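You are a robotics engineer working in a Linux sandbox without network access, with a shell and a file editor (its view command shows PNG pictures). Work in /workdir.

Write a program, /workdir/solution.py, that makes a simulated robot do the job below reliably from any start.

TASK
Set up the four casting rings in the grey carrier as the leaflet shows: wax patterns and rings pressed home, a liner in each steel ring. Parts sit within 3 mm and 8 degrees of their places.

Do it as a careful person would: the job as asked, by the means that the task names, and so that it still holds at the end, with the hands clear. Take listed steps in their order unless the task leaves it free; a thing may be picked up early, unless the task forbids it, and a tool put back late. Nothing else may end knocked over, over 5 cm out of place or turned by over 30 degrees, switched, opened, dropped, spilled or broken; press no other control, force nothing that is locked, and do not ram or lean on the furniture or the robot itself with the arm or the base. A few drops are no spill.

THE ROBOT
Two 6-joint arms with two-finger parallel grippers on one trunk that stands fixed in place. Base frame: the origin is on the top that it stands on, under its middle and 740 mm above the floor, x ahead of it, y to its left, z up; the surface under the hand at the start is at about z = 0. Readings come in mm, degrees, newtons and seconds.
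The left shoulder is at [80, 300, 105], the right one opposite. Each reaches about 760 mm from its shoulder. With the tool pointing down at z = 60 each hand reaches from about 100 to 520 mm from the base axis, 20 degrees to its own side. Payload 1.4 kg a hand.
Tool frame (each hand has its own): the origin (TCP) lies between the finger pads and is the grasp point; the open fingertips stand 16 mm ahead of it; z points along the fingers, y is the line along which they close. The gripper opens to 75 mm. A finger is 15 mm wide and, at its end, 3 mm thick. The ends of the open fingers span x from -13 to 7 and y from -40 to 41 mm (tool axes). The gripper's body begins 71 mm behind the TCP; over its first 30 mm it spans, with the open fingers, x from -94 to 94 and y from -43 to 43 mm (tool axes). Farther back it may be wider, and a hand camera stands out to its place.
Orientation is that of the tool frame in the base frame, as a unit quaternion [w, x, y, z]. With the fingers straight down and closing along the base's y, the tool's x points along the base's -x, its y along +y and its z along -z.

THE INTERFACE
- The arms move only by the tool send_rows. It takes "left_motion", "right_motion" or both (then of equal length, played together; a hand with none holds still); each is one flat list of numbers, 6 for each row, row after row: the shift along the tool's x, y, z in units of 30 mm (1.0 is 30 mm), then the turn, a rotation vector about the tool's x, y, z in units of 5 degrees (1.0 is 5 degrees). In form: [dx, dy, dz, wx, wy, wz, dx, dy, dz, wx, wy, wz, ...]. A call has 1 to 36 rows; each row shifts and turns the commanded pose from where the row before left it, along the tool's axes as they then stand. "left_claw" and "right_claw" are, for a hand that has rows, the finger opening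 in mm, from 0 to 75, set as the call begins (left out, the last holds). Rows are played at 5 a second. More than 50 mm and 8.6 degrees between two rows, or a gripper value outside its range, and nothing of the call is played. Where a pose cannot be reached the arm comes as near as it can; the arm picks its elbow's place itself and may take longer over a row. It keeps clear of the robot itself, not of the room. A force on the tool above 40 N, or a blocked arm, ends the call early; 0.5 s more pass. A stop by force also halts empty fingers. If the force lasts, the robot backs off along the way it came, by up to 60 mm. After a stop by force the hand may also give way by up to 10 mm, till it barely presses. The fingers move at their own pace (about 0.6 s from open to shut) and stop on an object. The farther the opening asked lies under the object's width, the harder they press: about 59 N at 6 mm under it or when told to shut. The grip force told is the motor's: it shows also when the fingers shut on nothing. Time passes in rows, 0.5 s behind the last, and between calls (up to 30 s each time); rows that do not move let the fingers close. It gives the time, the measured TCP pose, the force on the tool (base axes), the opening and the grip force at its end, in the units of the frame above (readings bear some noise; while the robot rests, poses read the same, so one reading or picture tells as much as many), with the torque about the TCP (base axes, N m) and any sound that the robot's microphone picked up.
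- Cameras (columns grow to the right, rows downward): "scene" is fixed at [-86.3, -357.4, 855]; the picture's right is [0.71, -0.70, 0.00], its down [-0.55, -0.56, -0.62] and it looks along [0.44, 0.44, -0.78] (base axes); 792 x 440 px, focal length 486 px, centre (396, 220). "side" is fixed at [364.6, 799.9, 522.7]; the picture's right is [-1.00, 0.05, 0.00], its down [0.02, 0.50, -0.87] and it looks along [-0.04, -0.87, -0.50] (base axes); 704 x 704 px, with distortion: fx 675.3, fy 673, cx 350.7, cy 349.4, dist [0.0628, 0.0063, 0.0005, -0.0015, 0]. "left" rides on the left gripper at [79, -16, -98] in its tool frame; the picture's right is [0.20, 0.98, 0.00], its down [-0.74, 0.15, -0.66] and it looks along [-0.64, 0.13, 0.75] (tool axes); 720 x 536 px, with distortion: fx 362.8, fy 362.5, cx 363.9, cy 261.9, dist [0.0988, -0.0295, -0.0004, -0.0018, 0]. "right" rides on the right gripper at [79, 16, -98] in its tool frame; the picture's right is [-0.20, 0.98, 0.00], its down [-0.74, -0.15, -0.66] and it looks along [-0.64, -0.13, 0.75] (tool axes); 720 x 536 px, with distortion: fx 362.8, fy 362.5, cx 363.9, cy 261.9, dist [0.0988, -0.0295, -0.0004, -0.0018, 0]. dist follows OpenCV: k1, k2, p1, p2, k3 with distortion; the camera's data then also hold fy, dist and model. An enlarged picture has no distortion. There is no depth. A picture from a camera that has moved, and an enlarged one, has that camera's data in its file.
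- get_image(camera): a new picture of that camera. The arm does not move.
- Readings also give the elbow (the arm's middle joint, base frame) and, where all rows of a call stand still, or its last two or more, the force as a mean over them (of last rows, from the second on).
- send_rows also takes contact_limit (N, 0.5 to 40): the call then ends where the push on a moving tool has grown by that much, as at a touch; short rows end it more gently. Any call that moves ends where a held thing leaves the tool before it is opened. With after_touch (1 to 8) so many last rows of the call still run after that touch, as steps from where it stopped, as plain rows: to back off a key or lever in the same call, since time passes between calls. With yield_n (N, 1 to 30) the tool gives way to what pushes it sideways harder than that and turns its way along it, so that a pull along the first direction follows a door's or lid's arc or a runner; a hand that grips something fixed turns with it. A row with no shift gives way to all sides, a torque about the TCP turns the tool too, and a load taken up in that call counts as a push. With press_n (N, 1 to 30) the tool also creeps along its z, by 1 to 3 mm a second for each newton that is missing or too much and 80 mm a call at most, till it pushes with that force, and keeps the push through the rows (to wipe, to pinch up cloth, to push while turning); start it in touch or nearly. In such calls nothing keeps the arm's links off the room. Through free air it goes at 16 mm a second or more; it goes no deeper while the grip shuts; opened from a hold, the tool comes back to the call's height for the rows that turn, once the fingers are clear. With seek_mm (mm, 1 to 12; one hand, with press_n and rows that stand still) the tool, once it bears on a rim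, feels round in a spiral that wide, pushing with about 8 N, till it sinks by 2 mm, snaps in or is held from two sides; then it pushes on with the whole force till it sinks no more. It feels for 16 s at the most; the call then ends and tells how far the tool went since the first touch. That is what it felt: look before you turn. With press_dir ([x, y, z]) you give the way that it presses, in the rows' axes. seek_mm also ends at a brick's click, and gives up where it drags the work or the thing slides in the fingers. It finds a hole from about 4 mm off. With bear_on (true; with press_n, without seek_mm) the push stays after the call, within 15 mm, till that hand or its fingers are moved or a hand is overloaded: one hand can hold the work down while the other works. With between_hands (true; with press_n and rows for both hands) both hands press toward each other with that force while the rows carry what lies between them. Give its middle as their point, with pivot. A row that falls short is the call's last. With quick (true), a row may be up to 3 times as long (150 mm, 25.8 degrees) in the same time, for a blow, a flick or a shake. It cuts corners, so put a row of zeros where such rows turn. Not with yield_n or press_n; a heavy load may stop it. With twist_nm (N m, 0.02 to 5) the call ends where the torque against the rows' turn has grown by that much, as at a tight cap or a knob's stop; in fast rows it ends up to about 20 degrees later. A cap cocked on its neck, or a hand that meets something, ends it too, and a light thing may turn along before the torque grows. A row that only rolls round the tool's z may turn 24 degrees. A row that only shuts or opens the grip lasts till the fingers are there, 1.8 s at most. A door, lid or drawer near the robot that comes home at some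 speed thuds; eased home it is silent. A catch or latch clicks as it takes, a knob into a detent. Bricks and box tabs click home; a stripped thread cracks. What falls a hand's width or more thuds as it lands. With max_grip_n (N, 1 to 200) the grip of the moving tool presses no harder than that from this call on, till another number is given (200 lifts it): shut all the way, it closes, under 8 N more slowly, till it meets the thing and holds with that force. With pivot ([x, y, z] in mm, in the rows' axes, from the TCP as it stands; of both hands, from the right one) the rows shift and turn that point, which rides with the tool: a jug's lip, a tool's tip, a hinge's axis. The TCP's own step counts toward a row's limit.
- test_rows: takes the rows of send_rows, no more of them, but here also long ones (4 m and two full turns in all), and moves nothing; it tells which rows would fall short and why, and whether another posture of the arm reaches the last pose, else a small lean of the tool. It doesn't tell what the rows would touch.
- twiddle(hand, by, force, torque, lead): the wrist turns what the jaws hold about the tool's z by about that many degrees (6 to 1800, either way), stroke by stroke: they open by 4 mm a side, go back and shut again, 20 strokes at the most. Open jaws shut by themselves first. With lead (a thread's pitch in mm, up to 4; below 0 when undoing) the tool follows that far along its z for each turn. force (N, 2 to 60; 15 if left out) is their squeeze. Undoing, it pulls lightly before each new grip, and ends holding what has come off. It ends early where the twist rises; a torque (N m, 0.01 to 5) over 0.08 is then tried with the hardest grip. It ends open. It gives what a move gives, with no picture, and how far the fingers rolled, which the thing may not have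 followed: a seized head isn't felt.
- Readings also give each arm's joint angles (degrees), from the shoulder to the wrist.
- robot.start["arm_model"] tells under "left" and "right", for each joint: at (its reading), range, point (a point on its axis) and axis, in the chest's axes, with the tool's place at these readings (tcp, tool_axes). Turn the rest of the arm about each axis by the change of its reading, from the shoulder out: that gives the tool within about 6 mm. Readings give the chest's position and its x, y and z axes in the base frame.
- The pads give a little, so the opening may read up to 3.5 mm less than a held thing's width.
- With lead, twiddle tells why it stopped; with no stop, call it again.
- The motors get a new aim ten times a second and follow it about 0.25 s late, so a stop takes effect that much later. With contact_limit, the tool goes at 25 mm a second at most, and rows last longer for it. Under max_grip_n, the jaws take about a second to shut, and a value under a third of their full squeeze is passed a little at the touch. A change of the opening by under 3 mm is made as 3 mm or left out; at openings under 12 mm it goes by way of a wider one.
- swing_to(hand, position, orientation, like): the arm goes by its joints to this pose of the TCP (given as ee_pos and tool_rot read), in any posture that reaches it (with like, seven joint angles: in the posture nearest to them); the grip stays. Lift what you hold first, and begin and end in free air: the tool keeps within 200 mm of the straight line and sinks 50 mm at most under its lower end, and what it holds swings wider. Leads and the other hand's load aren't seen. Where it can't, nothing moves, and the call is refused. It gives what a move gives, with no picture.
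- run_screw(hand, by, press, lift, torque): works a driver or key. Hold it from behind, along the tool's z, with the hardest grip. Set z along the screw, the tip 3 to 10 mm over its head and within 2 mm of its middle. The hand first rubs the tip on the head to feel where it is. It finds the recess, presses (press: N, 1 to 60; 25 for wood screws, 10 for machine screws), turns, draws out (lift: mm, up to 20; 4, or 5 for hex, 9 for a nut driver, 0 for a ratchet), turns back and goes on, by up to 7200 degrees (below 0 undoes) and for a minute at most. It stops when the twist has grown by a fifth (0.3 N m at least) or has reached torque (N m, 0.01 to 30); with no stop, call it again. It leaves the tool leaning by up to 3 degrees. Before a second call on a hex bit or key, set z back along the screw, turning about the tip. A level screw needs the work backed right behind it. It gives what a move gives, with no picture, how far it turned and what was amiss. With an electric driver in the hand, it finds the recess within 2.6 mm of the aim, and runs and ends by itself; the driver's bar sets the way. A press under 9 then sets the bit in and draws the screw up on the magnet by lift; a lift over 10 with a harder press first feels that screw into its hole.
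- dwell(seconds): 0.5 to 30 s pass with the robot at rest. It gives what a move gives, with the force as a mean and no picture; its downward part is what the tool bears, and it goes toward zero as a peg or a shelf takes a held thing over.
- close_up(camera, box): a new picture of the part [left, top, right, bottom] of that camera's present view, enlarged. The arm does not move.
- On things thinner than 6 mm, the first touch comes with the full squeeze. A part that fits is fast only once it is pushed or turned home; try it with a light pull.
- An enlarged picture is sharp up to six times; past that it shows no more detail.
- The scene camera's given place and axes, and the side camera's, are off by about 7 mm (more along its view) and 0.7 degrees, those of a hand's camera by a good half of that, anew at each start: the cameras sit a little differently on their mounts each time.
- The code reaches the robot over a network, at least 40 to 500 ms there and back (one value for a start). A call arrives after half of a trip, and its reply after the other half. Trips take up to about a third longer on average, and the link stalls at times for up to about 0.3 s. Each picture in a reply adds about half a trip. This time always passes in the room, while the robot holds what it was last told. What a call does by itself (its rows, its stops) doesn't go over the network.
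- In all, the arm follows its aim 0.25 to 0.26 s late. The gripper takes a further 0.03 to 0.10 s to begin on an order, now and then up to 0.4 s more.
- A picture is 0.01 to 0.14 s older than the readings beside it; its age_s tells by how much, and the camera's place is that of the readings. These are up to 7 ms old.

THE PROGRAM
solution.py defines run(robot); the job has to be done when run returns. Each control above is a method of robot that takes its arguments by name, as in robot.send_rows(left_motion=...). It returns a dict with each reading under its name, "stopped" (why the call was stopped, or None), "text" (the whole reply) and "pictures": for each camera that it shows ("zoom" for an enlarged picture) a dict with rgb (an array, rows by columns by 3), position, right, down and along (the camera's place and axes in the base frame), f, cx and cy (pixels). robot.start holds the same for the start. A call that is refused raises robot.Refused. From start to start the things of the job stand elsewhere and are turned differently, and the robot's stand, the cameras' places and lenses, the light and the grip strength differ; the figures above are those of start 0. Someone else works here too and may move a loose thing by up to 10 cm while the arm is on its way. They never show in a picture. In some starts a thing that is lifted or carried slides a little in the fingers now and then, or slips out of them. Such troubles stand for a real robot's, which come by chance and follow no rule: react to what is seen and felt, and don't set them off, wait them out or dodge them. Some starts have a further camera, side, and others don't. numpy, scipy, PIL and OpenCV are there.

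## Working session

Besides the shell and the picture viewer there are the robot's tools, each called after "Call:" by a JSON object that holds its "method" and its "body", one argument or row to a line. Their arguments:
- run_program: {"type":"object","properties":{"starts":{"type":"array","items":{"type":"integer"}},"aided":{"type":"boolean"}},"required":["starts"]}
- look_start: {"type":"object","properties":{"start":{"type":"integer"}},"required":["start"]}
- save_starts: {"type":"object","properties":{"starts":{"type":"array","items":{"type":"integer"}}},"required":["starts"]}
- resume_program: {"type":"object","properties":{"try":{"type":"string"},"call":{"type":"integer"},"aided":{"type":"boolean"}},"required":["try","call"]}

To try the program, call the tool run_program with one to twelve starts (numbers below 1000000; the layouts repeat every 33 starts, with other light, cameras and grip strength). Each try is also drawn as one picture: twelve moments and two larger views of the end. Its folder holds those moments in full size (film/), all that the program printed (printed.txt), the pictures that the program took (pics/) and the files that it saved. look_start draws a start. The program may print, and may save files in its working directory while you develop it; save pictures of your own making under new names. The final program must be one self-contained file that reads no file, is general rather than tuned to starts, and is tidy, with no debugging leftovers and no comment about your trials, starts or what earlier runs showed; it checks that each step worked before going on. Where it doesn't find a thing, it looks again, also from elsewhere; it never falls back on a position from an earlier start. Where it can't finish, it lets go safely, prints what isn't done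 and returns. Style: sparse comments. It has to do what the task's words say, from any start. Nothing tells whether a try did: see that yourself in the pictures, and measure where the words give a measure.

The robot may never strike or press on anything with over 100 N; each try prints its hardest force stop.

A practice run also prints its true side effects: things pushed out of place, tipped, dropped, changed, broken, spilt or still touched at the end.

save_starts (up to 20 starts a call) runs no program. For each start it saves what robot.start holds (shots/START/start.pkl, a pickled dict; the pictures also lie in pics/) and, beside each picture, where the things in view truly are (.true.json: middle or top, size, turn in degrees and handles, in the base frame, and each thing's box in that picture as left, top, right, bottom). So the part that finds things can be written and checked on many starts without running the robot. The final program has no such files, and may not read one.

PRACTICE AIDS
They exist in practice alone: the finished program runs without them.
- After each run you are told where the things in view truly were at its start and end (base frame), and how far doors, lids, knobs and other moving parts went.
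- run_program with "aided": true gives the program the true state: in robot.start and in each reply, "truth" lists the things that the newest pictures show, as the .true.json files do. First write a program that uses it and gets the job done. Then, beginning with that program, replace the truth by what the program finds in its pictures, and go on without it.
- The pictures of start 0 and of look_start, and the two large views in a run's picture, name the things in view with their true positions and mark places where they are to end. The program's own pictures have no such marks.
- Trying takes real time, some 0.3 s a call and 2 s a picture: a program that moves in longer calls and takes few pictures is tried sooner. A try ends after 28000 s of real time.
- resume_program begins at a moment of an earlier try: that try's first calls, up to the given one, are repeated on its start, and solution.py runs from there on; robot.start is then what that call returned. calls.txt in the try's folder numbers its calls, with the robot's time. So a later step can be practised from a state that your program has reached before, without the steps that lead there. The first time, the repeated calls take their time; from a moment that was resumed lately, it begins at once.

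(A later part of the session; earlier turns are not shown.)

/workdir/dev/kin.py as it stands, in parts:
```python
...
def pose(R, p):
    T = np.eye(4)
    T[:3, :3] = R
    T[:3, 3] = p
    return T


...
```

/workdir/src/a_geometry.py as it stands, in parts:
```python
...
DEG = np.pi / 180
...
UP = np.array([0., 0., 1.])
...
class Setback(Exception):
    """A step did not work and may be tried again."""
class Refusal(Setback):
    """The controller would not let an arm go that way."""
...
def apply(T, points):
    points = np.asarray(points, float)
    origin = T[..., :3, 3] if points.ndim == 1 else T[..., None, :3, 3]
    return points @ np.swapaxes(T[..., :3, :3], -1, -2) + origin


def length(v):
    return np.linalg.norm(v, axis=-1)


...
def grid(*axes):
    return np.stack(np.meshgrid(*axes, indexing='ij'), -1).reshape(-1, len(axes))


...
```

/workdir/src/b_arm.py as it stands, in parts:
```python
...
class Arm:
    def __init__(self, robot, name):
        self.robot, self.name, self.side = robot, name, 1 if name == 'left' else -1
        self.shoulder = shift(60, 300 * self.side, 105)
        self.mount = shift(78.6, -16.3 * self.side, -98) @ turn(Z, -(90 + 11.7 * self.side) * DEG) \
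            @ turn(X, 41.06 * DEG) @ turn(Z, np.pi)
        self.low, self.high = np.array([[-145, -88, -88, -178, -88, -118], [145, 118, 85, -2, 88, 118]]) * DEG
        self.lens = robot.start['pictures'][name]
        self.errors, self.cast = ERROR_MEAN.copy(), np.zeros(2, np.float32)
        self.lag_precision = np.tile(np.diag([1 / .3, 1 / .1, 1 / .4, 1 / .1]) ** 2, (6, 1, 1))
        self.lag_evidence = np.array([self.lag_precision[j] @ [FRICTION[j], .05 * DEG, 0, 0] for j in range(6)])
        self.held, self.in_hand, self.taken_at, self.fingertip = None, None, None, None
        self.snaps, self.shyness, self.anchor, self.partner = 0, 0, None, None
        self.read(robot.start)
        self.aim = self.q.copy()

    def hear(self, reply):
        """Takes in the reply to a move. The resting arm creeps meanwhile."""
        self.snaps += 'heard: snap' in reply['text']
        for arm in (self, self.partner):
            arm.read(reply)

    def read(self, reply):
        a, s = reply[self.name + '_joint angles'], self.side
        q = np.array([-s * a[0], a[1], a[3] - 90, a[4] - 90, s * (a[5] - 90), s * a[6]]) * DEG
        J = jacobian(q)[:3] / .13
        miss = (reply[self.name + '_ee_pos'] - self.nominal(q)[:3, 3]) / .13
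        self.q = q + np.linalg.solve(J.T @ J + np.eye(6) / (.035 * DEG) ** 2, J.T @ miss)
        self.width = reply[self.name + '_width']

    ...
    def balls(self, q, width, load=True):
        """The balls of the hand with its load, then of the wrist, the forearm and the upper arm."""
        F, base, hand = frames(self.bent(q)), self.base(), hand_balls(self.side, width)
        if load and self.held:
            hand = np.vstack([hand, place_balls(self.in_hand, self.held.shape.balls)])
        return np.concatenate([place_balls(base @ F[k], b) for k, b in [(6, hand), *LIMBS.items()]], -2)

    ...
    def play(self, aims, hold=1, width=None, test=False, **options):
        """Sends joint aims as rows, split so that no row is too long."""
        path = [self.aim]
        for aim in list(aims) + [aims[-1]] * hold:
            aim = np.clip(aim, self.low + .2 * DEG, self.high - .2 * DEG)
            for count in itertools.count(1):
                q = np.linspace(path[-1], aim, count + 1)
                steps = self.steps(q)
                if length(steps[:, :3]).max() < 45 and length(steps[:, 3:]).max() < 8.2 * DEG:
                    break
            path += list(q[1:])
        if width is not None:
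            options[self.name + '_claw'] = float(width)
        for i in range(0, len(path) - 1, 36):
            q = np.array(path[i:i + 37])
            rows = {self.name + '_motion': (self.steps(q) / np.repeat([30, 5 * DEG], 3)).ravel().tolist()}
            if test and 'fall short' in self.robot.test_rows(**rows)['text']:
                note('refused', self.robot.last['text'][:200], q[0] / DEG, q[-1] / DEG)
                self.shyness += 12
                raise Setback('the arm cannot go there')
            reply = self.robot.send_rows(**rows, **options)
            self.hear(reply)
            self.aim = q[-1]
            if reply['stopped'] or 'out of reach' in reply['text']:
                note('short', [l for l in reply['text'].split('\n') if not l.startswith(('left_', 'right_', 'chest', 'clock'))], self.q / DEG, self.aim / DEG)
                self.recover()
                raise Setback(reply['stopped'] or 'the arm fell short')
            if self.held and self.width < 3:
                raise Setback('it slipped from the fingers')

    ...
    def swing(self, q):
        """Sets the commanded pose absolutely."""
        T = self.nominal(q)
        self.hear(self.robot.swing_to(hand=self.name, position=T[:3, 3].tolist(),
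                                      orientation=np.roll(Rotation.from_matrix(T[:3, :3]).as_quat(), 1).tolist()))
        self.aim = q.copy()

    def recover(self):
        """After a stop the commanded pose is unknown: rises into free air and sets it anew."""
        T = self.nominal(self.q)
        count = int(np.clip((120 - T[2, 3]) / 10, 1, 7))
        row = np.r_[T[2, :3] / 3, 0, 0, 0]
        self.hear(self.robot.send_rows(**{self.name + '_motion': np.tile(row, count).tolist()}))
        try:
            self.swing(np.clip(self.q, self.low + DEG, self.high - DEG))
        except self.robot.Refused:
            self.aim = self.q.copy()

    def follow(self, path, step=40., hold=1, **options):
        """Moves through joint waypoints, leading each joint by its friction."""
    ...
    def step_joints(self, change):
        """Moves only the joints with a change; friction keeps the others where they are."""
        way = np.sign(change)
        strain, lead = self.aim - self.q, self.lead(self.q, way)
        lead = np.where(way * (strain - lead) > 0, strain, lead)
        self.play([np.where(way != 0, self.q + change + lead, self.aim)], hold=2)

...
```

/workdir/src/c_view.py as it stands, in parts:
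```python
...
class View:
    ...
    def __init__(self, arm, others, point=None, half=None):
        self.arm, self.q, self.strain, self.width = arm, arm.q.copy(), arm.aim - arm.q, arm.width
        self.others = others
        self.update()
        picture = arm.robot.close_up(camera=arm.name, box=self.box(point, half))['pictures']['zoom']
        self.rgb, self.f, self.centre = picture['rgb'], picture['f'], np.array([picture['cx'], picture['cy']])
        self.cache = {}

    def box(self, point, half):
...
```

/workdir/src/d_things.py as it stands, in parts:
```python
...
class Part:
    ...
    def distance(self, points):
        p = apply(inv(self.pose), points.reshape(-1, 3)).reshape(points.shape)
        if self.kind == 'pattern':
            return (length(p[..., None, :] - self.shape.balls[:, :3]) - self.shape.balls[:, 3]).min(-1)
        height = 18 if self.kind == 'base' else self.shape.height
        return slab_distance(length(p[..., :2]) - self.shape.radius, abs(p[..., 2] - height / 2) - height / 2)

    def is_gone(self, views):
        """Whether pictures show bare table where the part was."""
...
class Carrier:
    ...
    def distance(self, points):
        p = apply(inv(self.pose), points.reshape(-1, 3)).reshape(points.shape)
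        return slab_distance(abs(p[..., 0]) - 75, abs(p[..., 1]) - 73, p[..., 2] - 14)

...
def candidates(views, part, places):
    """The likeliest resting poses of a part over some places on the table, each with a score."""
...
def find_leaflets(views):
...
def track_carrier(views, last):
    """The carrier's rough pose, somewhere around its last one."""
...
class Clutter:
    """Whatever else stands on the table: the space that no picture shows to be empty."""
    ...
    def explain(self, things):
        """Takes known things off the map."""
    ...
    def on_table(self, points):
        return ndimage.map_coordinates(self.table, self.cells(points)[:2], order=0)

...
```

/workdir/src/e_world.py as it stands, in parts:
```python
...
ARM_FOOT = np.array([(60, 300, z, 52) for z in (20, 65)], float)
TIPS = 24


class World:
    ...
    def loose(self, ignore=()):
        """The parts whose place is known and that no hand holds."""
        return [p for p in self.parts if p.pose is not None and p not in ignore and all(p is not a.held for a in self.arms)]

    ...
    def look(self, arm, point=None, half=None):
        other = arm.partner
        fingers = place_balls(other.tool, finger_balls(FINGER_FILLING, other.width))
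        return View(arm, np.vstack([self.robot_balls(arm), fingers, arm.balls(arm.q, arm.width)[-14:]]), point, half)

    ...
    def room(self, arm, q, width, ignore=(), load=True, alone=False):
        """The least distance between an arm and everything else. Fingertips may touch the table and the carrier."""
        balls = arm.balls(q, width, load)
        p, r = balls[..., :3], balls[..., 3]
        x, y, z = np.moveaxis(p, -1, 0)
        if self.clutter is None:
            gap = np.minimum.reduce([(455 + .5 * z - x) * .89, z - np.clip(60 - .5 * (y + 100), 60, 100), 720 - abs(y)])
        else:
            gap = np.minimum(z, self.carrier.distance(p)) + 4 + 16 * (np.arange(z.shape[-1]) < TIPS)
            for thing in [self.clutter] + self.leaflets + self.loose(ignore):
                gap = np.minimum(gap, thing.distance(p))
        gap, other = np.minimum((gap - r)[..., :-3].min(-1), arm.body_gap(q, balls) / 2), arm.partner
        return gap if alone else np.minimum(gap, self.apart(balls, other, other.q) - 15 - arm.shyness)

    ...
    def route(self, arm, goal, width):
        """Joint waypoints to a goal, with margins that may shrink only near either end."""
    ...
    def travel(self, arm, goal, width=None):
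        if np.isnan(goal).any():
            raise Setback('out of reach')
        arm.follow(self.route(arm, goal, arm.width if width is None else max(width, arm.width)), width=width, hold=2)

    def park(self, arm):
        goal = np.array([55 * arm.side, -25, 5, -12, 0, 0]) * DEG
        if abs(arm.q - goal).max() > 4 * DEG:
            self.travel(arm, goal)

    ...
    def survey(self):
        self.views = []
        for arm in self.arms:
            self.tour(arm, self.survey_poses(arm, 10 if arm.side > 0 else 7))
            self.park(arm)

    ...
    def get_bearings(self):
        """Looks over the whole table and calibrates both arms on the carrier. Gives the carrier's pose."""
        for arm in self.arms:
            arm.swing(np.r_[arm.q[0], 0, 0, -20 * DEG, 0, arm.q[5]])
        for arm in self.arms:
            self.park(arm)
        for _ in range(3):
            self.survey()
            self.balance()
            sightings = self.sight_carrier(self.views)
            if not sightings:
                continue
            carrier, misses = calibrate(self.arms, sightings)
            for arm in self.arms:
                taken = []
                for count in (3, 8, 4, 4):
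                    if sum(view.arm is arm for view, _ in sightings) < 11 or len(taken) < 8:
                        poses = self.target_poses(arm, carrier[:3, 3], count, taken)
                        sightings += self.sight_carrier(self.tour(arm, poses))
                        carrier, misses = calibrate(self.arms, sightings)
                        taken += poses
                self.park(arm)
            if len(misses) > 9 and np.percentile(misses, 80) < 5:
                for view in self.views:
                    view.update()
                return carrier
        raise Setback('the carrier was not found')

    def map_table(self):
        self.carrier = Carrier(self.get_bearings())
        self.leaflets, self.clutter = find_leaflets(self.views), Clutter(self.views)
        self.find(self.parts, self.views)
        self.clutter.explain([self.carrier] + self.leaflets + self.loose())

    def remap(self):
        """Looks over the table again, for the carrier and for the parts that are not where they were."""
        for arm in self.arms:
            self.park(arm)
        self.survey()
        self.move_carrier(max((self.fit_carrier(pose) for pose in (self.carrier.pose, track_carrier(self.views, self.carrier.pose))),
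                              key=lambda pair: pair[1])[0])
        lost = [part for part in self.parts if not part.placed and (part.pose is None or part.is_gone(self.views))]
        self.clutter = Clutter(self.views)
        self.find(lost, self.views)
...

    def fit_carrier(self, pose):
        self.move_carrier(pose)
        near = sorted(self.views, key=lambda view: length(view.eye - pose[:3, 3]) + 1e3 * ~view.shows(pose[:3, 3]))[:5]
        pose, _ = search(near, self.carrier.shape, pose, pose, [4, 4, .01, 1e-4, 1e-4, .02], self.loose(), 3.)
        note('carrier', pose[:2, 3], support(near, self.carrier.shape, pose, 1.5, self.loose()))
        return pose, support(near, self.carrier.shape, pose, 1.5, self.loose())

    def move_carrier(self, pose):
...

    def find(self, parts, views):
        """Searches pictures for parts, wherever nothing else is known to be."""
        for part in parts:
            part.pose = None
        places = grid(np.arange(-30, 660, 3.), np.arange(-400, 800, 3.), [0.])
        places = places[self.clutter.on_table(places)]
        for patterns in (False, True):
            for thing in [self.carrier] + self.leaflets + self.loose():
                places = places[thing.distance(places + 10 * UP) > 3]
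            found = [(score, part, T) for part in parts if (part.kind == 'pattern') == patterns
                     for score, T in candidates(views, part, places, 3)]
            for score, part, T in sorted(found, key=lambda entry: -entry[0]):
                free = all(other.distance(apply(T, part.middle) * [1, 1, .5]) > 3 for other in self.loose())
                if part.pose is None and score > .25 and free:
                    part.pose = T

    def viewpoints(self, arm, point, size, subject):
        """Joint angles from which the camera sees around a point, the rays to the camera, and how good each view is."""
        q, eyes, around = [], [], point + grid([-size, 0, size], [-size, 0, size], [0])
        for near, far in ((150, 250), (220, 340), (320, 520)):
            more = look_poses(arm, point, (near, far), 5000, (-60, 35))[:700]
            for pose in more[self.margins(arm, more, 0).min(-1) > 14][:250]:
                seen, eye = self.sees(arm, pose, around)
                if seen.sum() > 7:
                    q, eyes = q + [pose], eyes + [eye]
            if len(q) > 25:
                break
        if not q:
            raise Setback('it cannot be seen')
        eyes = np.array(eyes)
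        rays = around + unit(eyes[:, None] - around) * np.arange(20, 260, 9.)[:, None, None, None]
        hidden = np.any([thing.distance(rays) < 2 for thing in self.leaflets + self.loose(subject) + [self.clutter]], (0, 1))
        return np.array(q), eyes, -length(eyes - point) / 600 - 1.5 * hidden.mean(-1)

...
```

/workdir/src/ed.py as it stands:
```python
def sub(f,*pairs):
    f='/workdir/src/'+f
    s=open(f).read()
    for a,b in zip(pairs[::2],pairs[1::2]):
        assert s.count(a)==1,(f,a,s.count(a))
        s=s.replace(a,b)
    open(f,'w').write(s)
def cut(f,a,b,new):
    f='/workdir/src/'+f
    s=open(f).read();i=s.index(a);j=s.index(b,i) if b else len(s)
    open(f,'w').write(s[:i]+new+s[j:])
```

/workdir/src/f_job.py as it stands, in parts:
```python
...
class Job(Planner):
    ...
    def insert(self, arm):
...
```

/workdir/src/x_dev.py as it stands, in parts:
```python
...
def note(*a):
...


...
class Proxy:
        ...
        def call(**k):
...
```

```bash
cd /workdir; for d in runs/033*; do echo "== $d"; ls $d | grep -v '^v[0-9]\|^ck' | tr '\n' ' '; echo; grep -E 'SETBACK|END|!!.*stopped|refused|free hands|found' $d/log.txt | cut -c1-170 | head -40; done
```

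```text
== runs/033_start34
calls.txt film film.png log.txt pics printed.txt solution.py 
[223] !! send_rows stopped in row 29 (left hand): the held thing left the tool; the commanded pose is now the measured one []
[225] SETBACK green sprue base stopped in row 29 (left hand): the held thing left the tool; the commanded pose is now the measured one
[397] found [('green sprue base', None)]
[503] SETBACK red wax pattern it did not go home
[549] !! send_rows stopped in row 10 (right hand): the held thing left the tool; the commanded pose is now the measured one []
[551] SETBACK green wax pattern stopped in row 10 (right hand): the held thing left the tool; the commanded pose is now the measured one
[756] SETBACK red wax pattern it did not go home
[813] found [('green wax pattern', array([ 117. , -112. ,    2.6])), ('large steel ring', array([ 310.2, -134. ,   27. ]))]
[867] SETBACK green wax pattern it is not where it was
[900] SETBACK red wax pattern it did not go home
[963] found [('green wax pattern', array([ 117. , -109. ,    2.6])), ('large steel ring', array([ 310.4, -133.4,   26.9])), ('small ring liner', array([ 205.1, -133.2,   
[1132] SETBACK red wax pattern it did not go home
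[1159] SETBACK red wax pattern it did not go home
[1186] SETBACK red wax pattern it did not go home
[1212] SETBACK red wax pattern it did not go home
[1559] END t=2545
== runs/033_start35
calls.txt film film.png log.txt pics printed.txt solution.py 
[650] SETBACK blue wax pattern it is not where it was
[712] found [('blue wax pattern', array([ 342. , -232. ,    7.3]))]
[720] SETBACK blue wax pattern it is not where it was
[780] found [('blue wax pattern', array([ 348. , -229. ,    7.3])), ('large steel ring', array([188. , 120.3,  26.2]))]
[788] SETBACK blue wax pattern it is not where it was
[852] found [('blue wax pattern', array([ 375. , -316. ,    7.3])), ('large steel ring', array([188. , 120. ,  29.2]))]
[860] SETBACK blue wax pattern it is not where it was
[919] found [('blue wax pattern', array([ 348. , -337. ,    7.3]))]
[927] SETBACK blue wax pattern it is not where it was
[987] found [('blue wax pattern', array([ 372. , -307. ,    7.3]))]
[995] SETBACK blue wax pattern it is not where it was
[1052] found [('blue wax pattern', array([ 279. , -313. ,    7.3])), ('large steel ring', array([190.3, 123.3,  27.1]))]
[1060] SETBACK blue wax pattern it is not where it was
[1549] END t=2575
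== runs/033_start37
calls.txt film film.png pics printed.txt solution.py 
== runs/033_start40
calls.txt film film.png pics printed.txt solution.py 
== runs/033_start43
calls.txt film film.png log.txt pics printed.txt solution.py 
[351] SETBACK red wax pattern the grip missed it
[432] SETBACK yellow wax pattern it is not where it was
[633] !! send_rows stopped in row 3 (left hand): the arm was blocked (forearm on something outside); the commanded pose is now the measured one []
[635] SETBACK red wax pattern stopped in row 3 (left hand): the arm was blocked (forearm on something outside); the commanded pose is now the measured one
[710] found [('yellow wax pattern', array([255. , 398. ,   5.7])), ('yellow silicone ring', array([320.5, -43.2,  26.3]))]
[864] SETBACK red wax pattern the arm fell short
[918] SETBACK red wax pattern the arm fell short
[972] SETBACK red wax pattern the arm fell short
[1155] SETBACK small steel ring its place is not where it was
[1158] refused left hand would fall short: row 32, 33, 34, 35, 36 (row 32: the arm would meet the other arm; short by 10.0 mm and 4.0 degrees; no clear posture reaches th
[1158] free hands left the arm cannot go there
[1161] refused left hand would fall short: row 33, 34, 35, 36 (row 33: the arm would meet the other arm; short by 11.0 mm and 6.0 degrees; no clear posture reaches the la
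[1161] free hands left the arm cannot go there
[1164] refused left hand would fall short: row 30, 31, 32, 33, 34, 35, 36 (row 30: the arm would meet the other arm; short by 6.0 mm and 4.0 degrees; no clear posture rea
[1164] free hands left the arm cannot go there
[1225] found []
[1337] SETBACK green silicone ring it did not go home
[1510] SETBACK small steel ring it is not where it was
[1585] found [('small steel ring', array([459.7, 423.5,  16.6]))]
[1593] SETBACK small steel ring it is not where it was
[1657] found [('small steel ring', array([ 432.1, -166.6,   16.8]))]
[1665] SETBACK small steel ring it is not where it was
[1731] found [('small steel ring', array([ 426.9, -272.1,   15.6]))]
[1739] SETBACK small steel ring it is not where it was
[1798] found [('small steel ring', array([448.6, 417.4,  16.3]))]
[1809] SETBACK small steel ring it has moved
[1822] SETBACK small steel ring it has moved
[2027] END t=3625
== runs/033_start58
calls.txt film film.png log.txt pics printed.txt solution.py 
[465] SETBACK green wax pattern the grip missed it
[542] SETBACK blue wax pattern it is not where it was
[563] SETBACK green wax pattern the grip missed it
[623] found [('blue wax pattern', array([ 312. , -385. ,    7.3])), ('large steel ring', array([176.8, 179.8,  26.8]))]
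[631] SETBACK blue wax pattern it is not where it was
[794] found [('blue wax pattern', array([426. , 569. ,   7.3])), ('large steel ring', array([178.2, 181.4,  25.9]))]
[811] SETBACK blue wax pattern the grip missed it
[824] SETBACK blue wax pattern it is not where it was
[883] found [('blue wax pattern', array([417. , 593. ,   7.3])), ('large steel ring', array([176.8, 179.9,  27.6]))]
[891] SETBACK blue wax pattern it is not where it was
[951] found [('blue wax pattern', array([417. , 596. ,   7.3])), ('large steel ring', array([177.2, 179.3,  26.8]))]
[959] SETBACK blue wax pattern it is not where it was
[1019] found [('blue wax pattern', array([ 315. , -385. ,    7.3])), ('large steel ring', array([176.1, 177.9,  26.5]))]
[1027] SETBACK blue wax pattern it is not where it was
[1192] SETBACK green silicone ring the arm fell short
[1199] refused left hand would fall short: row 5 (row 5: the arm would meet the other arm; short by 4.0 mm and 0.0 degrees; no clear posture reaches the last pose from he
[1199] free hands left the arm cannot go there
[1204] refused left hand would fall short: row 5 (row 5: the arm would meet the other arm; short by 4.0 mm and 0.0 degrees; no clear posture reaches the last pose from he
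[1204] free hands left the arm cannot go there
[1209] refused left hand would fall short: row 5 (row 5: the arm would meet the other arm; short by 4.0 mm and 0.0 degrees; no clear posture reaches the last pose from he
[1209] free hands left the arm cannot go there
[1295] SETBACK green silicone ring it is not where it was
[1354] found [('blue wax pattern', array([ 315. , -385. ,    7.3])), ('green silicone ring', array([357.1, 261.2,  27. ])), ('large steel ring', array([177.3, 179.9,  25.
[1667] SETBACK small ring liner it did not go home
[1693] END t=2702grep: runs/033_start37/log.txt: No such file or directory
grep: runs/033_start40/log.txt: No such file or directory
```

```bash
cd /workdir; grep -n -A3 'frame\b\|def opening\|clearance' src_bak4/d_things.py | head -40; grep -h '\] width' runs/033*/log.txt runs/03[0-2]*/log.txt | awk '{print $4, $3}' | sort -n | awk '{a[$1]=a[$1]" "$2} END {for (k in a) print k":"a[k]}' | sort -n; cat t11.py t12.py
```

```text
33:        self.frame, self.clearance, self.cleared = 32 if kind == 'pattern' else 52, 9, 0
34-        self.soft = kind != 'pattern' and 'steel' not in name
35-        self.middle, self.squash = shape.height / 2 * UP, np.eye(4)
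36-
--
42:    def opening(self):
43:        return min(75, 2 * (self.shape.radius + self.clearance))
44-
45-    @property
46-    def underside(self):
10.0: 0.0 8.6 8.8 9.0 9.0 9.0 9.0 9.1 9.1 9.2 9.2 9.4
19.55: 0.0 0.0 19.1 19.1 19.2 19.2 19.2 19.2 19.2 19.5 19.5
21.86: 21.1 21.1 21.1 21.2 25.2
24.32: 1.8 21.4 23.7 23.8
29.4: 27.8 27.8 28.1
34.0: 33.3 33.4 33.4 33.4 33.5
40.0: 28.2 28.2 28.5 28.5 31.0 31.5 31.7 33.8
43.0: 39.0 39.1 39.4 40.0
45.0: 30.4 31.5 33.3 36.8
45.4: 42.7 42.7 44.5 45.0 45.1
49.0: 45.0 45.5 45.8 45.8
50.0: 49.3 49.4
54.0: 50.6 50.9 50.9 51.2
59.0: 46.1 53.8 56.0 56.2
exec(open('/workdir/src/fake.py').read())
import time
for run in ('015_start25','015_start10','015_start6','015_start9'):
    w=load(rundir(run)+'/out.pkl',False)
    w.views=[v for v in w.views if v.f<400];[v.update() for v in w.views]
    w.balance();s=w.sight_carrier(w.views);c,m=calibrate(w.arms,s)
    w.views=[v for v in w.views if v.f<400];[v.update() for v in w.views]
    w.carrier=Carrier(c);w.leaflets=find_leaflets(w.views);w.clutter=Clutter(w.views)
    for v in w.views:v.cache={}
    w.views=[v for v in w.views if v.f<400][:45]
    w.data=None
    pickle.dump(w,open('/workdir/dev/w%s.pkl'%run.split('start')[1],'wb'));print(run,len(w.views),[v.arm.name[0] for v in w.views].count('l'))
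exec(open('/workdir/src/fake.py').read())
import time,resource
from tr import truth
for s in sys.argv[1:]:
    w=pickle.load(open('/workdir/dev/w%s.pkl'%s,'rb'));w.parts=parts_list()
    T=truth(int(s));off=w.carrier.pose[:3,3]-T['ring carrier']['centre'];off[2]=0
    places = grid(np.arange(-30, 660, 3.), np.arange(-400, 800, 3.), [0.])
    places = places[w.clutter.on_table(places)]
    for thing in [w.carrier] + w.leaflets: places = places[thing.distance(places + 10 * UP) > 3]
    for p in w.parts[4:]:
        t=time.process_time()
        c=sorted(candidates(w.views,p,places),key=lambda e:-e[0])
        print(s,p.name[:14],'%.1fs'%(time.process_time()-t),T[p.name]['centre'],' '.join('%.2f@%.0f'%(sc,length(apply(P,p.middle)-off-T[p.name]['centre'])) for sc,P in c))
print(resource.getrusage(0).ru_maxrss//1024)
```

```bash
cd /workdir; cat > /tmp/e1.py <<'EOF'
import sys
sys.path.insert(0,'/workdir/src')
from ed import *
sub('b_arm.py',
"""        self.snaps, self.shyness, self.anchor, self.partner = 0, 0, None, None
""",
"""        self.partner, self.subject, self.anchor, self.shyness, self.tried = None, None, None, 0, []
""",
'''    def hear(self, reply):
        """Takes in the reply to a move. The resting arm creeps meanwhile."""
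        self.snaps += 'heard: snap' in reply['text']
        for arm in (self, self.partner):
            arm.read(reply)
''',
'''    def call(self, control, **arguments):
        """Works one of the robot's controls and listens for the part at hand to snap home."""
        reply = getattr(self.robot, control)(**arguments)
        if self.subject and 'heard: snap' in reply['text']:
            self.subject.snapped = True
        return reply

    def move(self, control, **arguments):
        """Reads both arms after a move, since the resting one creeps."""
        reply = self.call(control, **arguments)
        for arm in (self, self.partner):
            arm.read(reply)
        return reply
''',
"""self.robot.test_rows(**rows)['text']""", """self.call('test_rows', **rows)['text']""",
"""                raise Setback('the arm cannot go there')
            reply = self.robot.send_rows(**rows, **options)
            self.hear(reply)
""",
"""                raise Refusal('the arm cannot go there')
            reply = self.move('send_rows', **rows, **options)
""",
"""                self.recover()
                raise Setback(reply['stopped'] or 'the arm fell short')
            if self.held and self.width < 3:
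""",
"""                self.shyness += 12 * (not reply['stopped'])
                self.recover()
                raise Setback(reply['stopped'] or 'the arm fell short')
            if self.held and self.width < 1:
""",
"""        self.hear(self.robot.swing_to(hand=self.name, position=T[:3, 3].tolist(),
                                      orientation=np.roll(Rotation.from_matrix(T[:3, :3]).as_quat(), 1).tolist()))
""",
"""        self.move('swing_to', hand=self.name, position=T[:3, 3].tolist(),
                  orientation=np.roll(Rotation.from_matrix(T[:3, :3]).as_quat(), 1).tolist())
""",
"""        self.hear(self.robot.send_rows(**{self.name + '_motion': np.tile(row, count).tolist()}))
""",
"""        self.move('send_rows', **{self.name + '_motion': np.tile(row, count).tolist()})
""",
"""        strain, lead = self.aim - self.q, self.lead(self.q, way)
        lead = np.where(way * (strain - lead) > 0, strain, lead)
""",
"""        lead = self.lead(self.q, way)
        lead += way * np.clip(way * (self.aim - self.q - lead), 0, 2 * DEG)
""")
sub('c_view.py', "arm.robot.close_up(camera=arm.name, box=self.box(point, half))", "arm.call('close_up', camera=arm.name, box=self.box(point, half))")
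sub('e_world.py',
"""            gap = np.minimum(z, self.carrier.distance(p)) + 4 + 16 * (np.arange(z.shape[-1]) < TIPS)
""",
"""            allowance = np.repeat([20, 4, -6], [TIPS, z.shape[-1] - TIPS - LIMB_BALLS, LIMB_BALLS])
            gap = np.minimum(z, self.carrier.distance(p)) + allowance
""",
"TIPS = 24\n", "TIPS, LIMB_BALLS = 24, 14\n",
"arm.balls(arm.q, arm.width)[-14:]", "arm.balls(arm.q, arm.width)[-LIMB_BALLS:]",
"""        arm.follow(self.route(arm, goal, arm.width if width is None else max(width, arm.width)), width=width, hold=2)
""",
"""        for _ in range(3):
            try:
                return arm.follow(self.route(arm, goal, max(width or 0, arm.width)), width=width, hold=2)
            except Refusal:
                continue
        raise Setback('the arm cannot go there')
""")
cut('e_world.py','    def map_table(self):','    def fit_carrier(',
'''    def map_table(self):
        self.carrier = Carrier(self.get_bearings())
        self.leaflets = find_leaflets(self.views)
        self.take_stock(self.parts)

    def remap(self):
        """Looks over the table again, for the carrier and for the parts that are not where they were."""
        for arm in self.arms:
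            self.park(arm)
        self.survey()
        fits = [self.fit_carrier(pose) for pose in (self.carrier.pose, track_carrier(self.views, self.carrier.pose))]
        self.move_carrier(max(fits, key=lambda pair: pair[1])[0])
        self.take_stock([part for part in self.parts if not part.placed and (part.pose is None or part.is_gone(self.views))])

''')
cut('e_world.py','    def find(self, parts, views):','    def viewpoints(',
'''    def take_stock(self, parts):
        """Maps the clutter and searches the pictures for parts, wherever nothing else is known to be."""
        self.clutter = Clutter(self.views)
        for part in parts:
            part.pose, part.guesses = None, []
        places = grid(np.arange(-30, 660, 3.), np.arange(-400, 800, 3.), [0.])
        places = places[self.clutter.on_table(places)]
        for patterns in (False, True):
            for thing in [self.carrier] + self.leaflets + [p for p in self.loose() if p.kind != 'pattern']:
                places = places[thing.distance(places + 10 * UP) > 3]
            found = [(score - max(0, length(T[:3, 3] - self.carrier.pose[:3, 3]) - 300) / 1500, part, T)
                     for part in parts if (part.kind == 'pattern') == patterns
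                     for score, T in candidates(self.views, part, places) if score > .25]
            for _, part, T in sorted(found, key=lambda entry: -entry[0]):
                centre = apply(T, part.middle)
                taken = any(p.distance(centre * [1, 1, .5]) < 3 for p in self.loose([part]) if p.kind != 'pattern')
                if not taken and all(length(centre - apply(guess, part.middle)) > 20 for guess in part.guesses):
                    part.guesses.append(T)
                    part.pose = part.guesses[0]
        for part in parts:
            part.guesses = part.guesses[1:4]
        note('found', [(p.name, None if p.pose is None else p.centre, len(p.guesses)) for p in parts])
        self.clutter.explain([self.carrier] + self.leaflets + self.loose())
        self.views = []

''')
EOF
python3 /tmp/e1.py; cat tr.py; ls dev
```

```text
import json,glob,sys
def truth(s):
    T={}
    for f in glob.glob(f'shots/{s}/pics/*.true.json'):
        for t in json.load(open(f))['things']:
            T[t['name']]=t
    return T
if __name__=='__main__':
    for s in range(33):
        T=truth(s)
        print('---',s,len(T))
        if s<6:
          for n in sorted(T):
            t=T[n]; print('  ',n.ljust(24),t['centre'],t['size'],t['yaw'],t['tilt'],{k:v for k,v in t.items() if k not in('name','centre','size','yaw','tilt','box')})
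body.py
c1.py
c2.py
c3.py
c4.py
c5.py
c6.py
cal.pkl
cal2.pkl
e.py
k0.py
kin.py
mk.sh
mot0.py
t1.py
t2.py
t3.py
t4.py
t5.py
v.py
w10.pkl
w25.pkl
w6.pkl
w9.pkl
```

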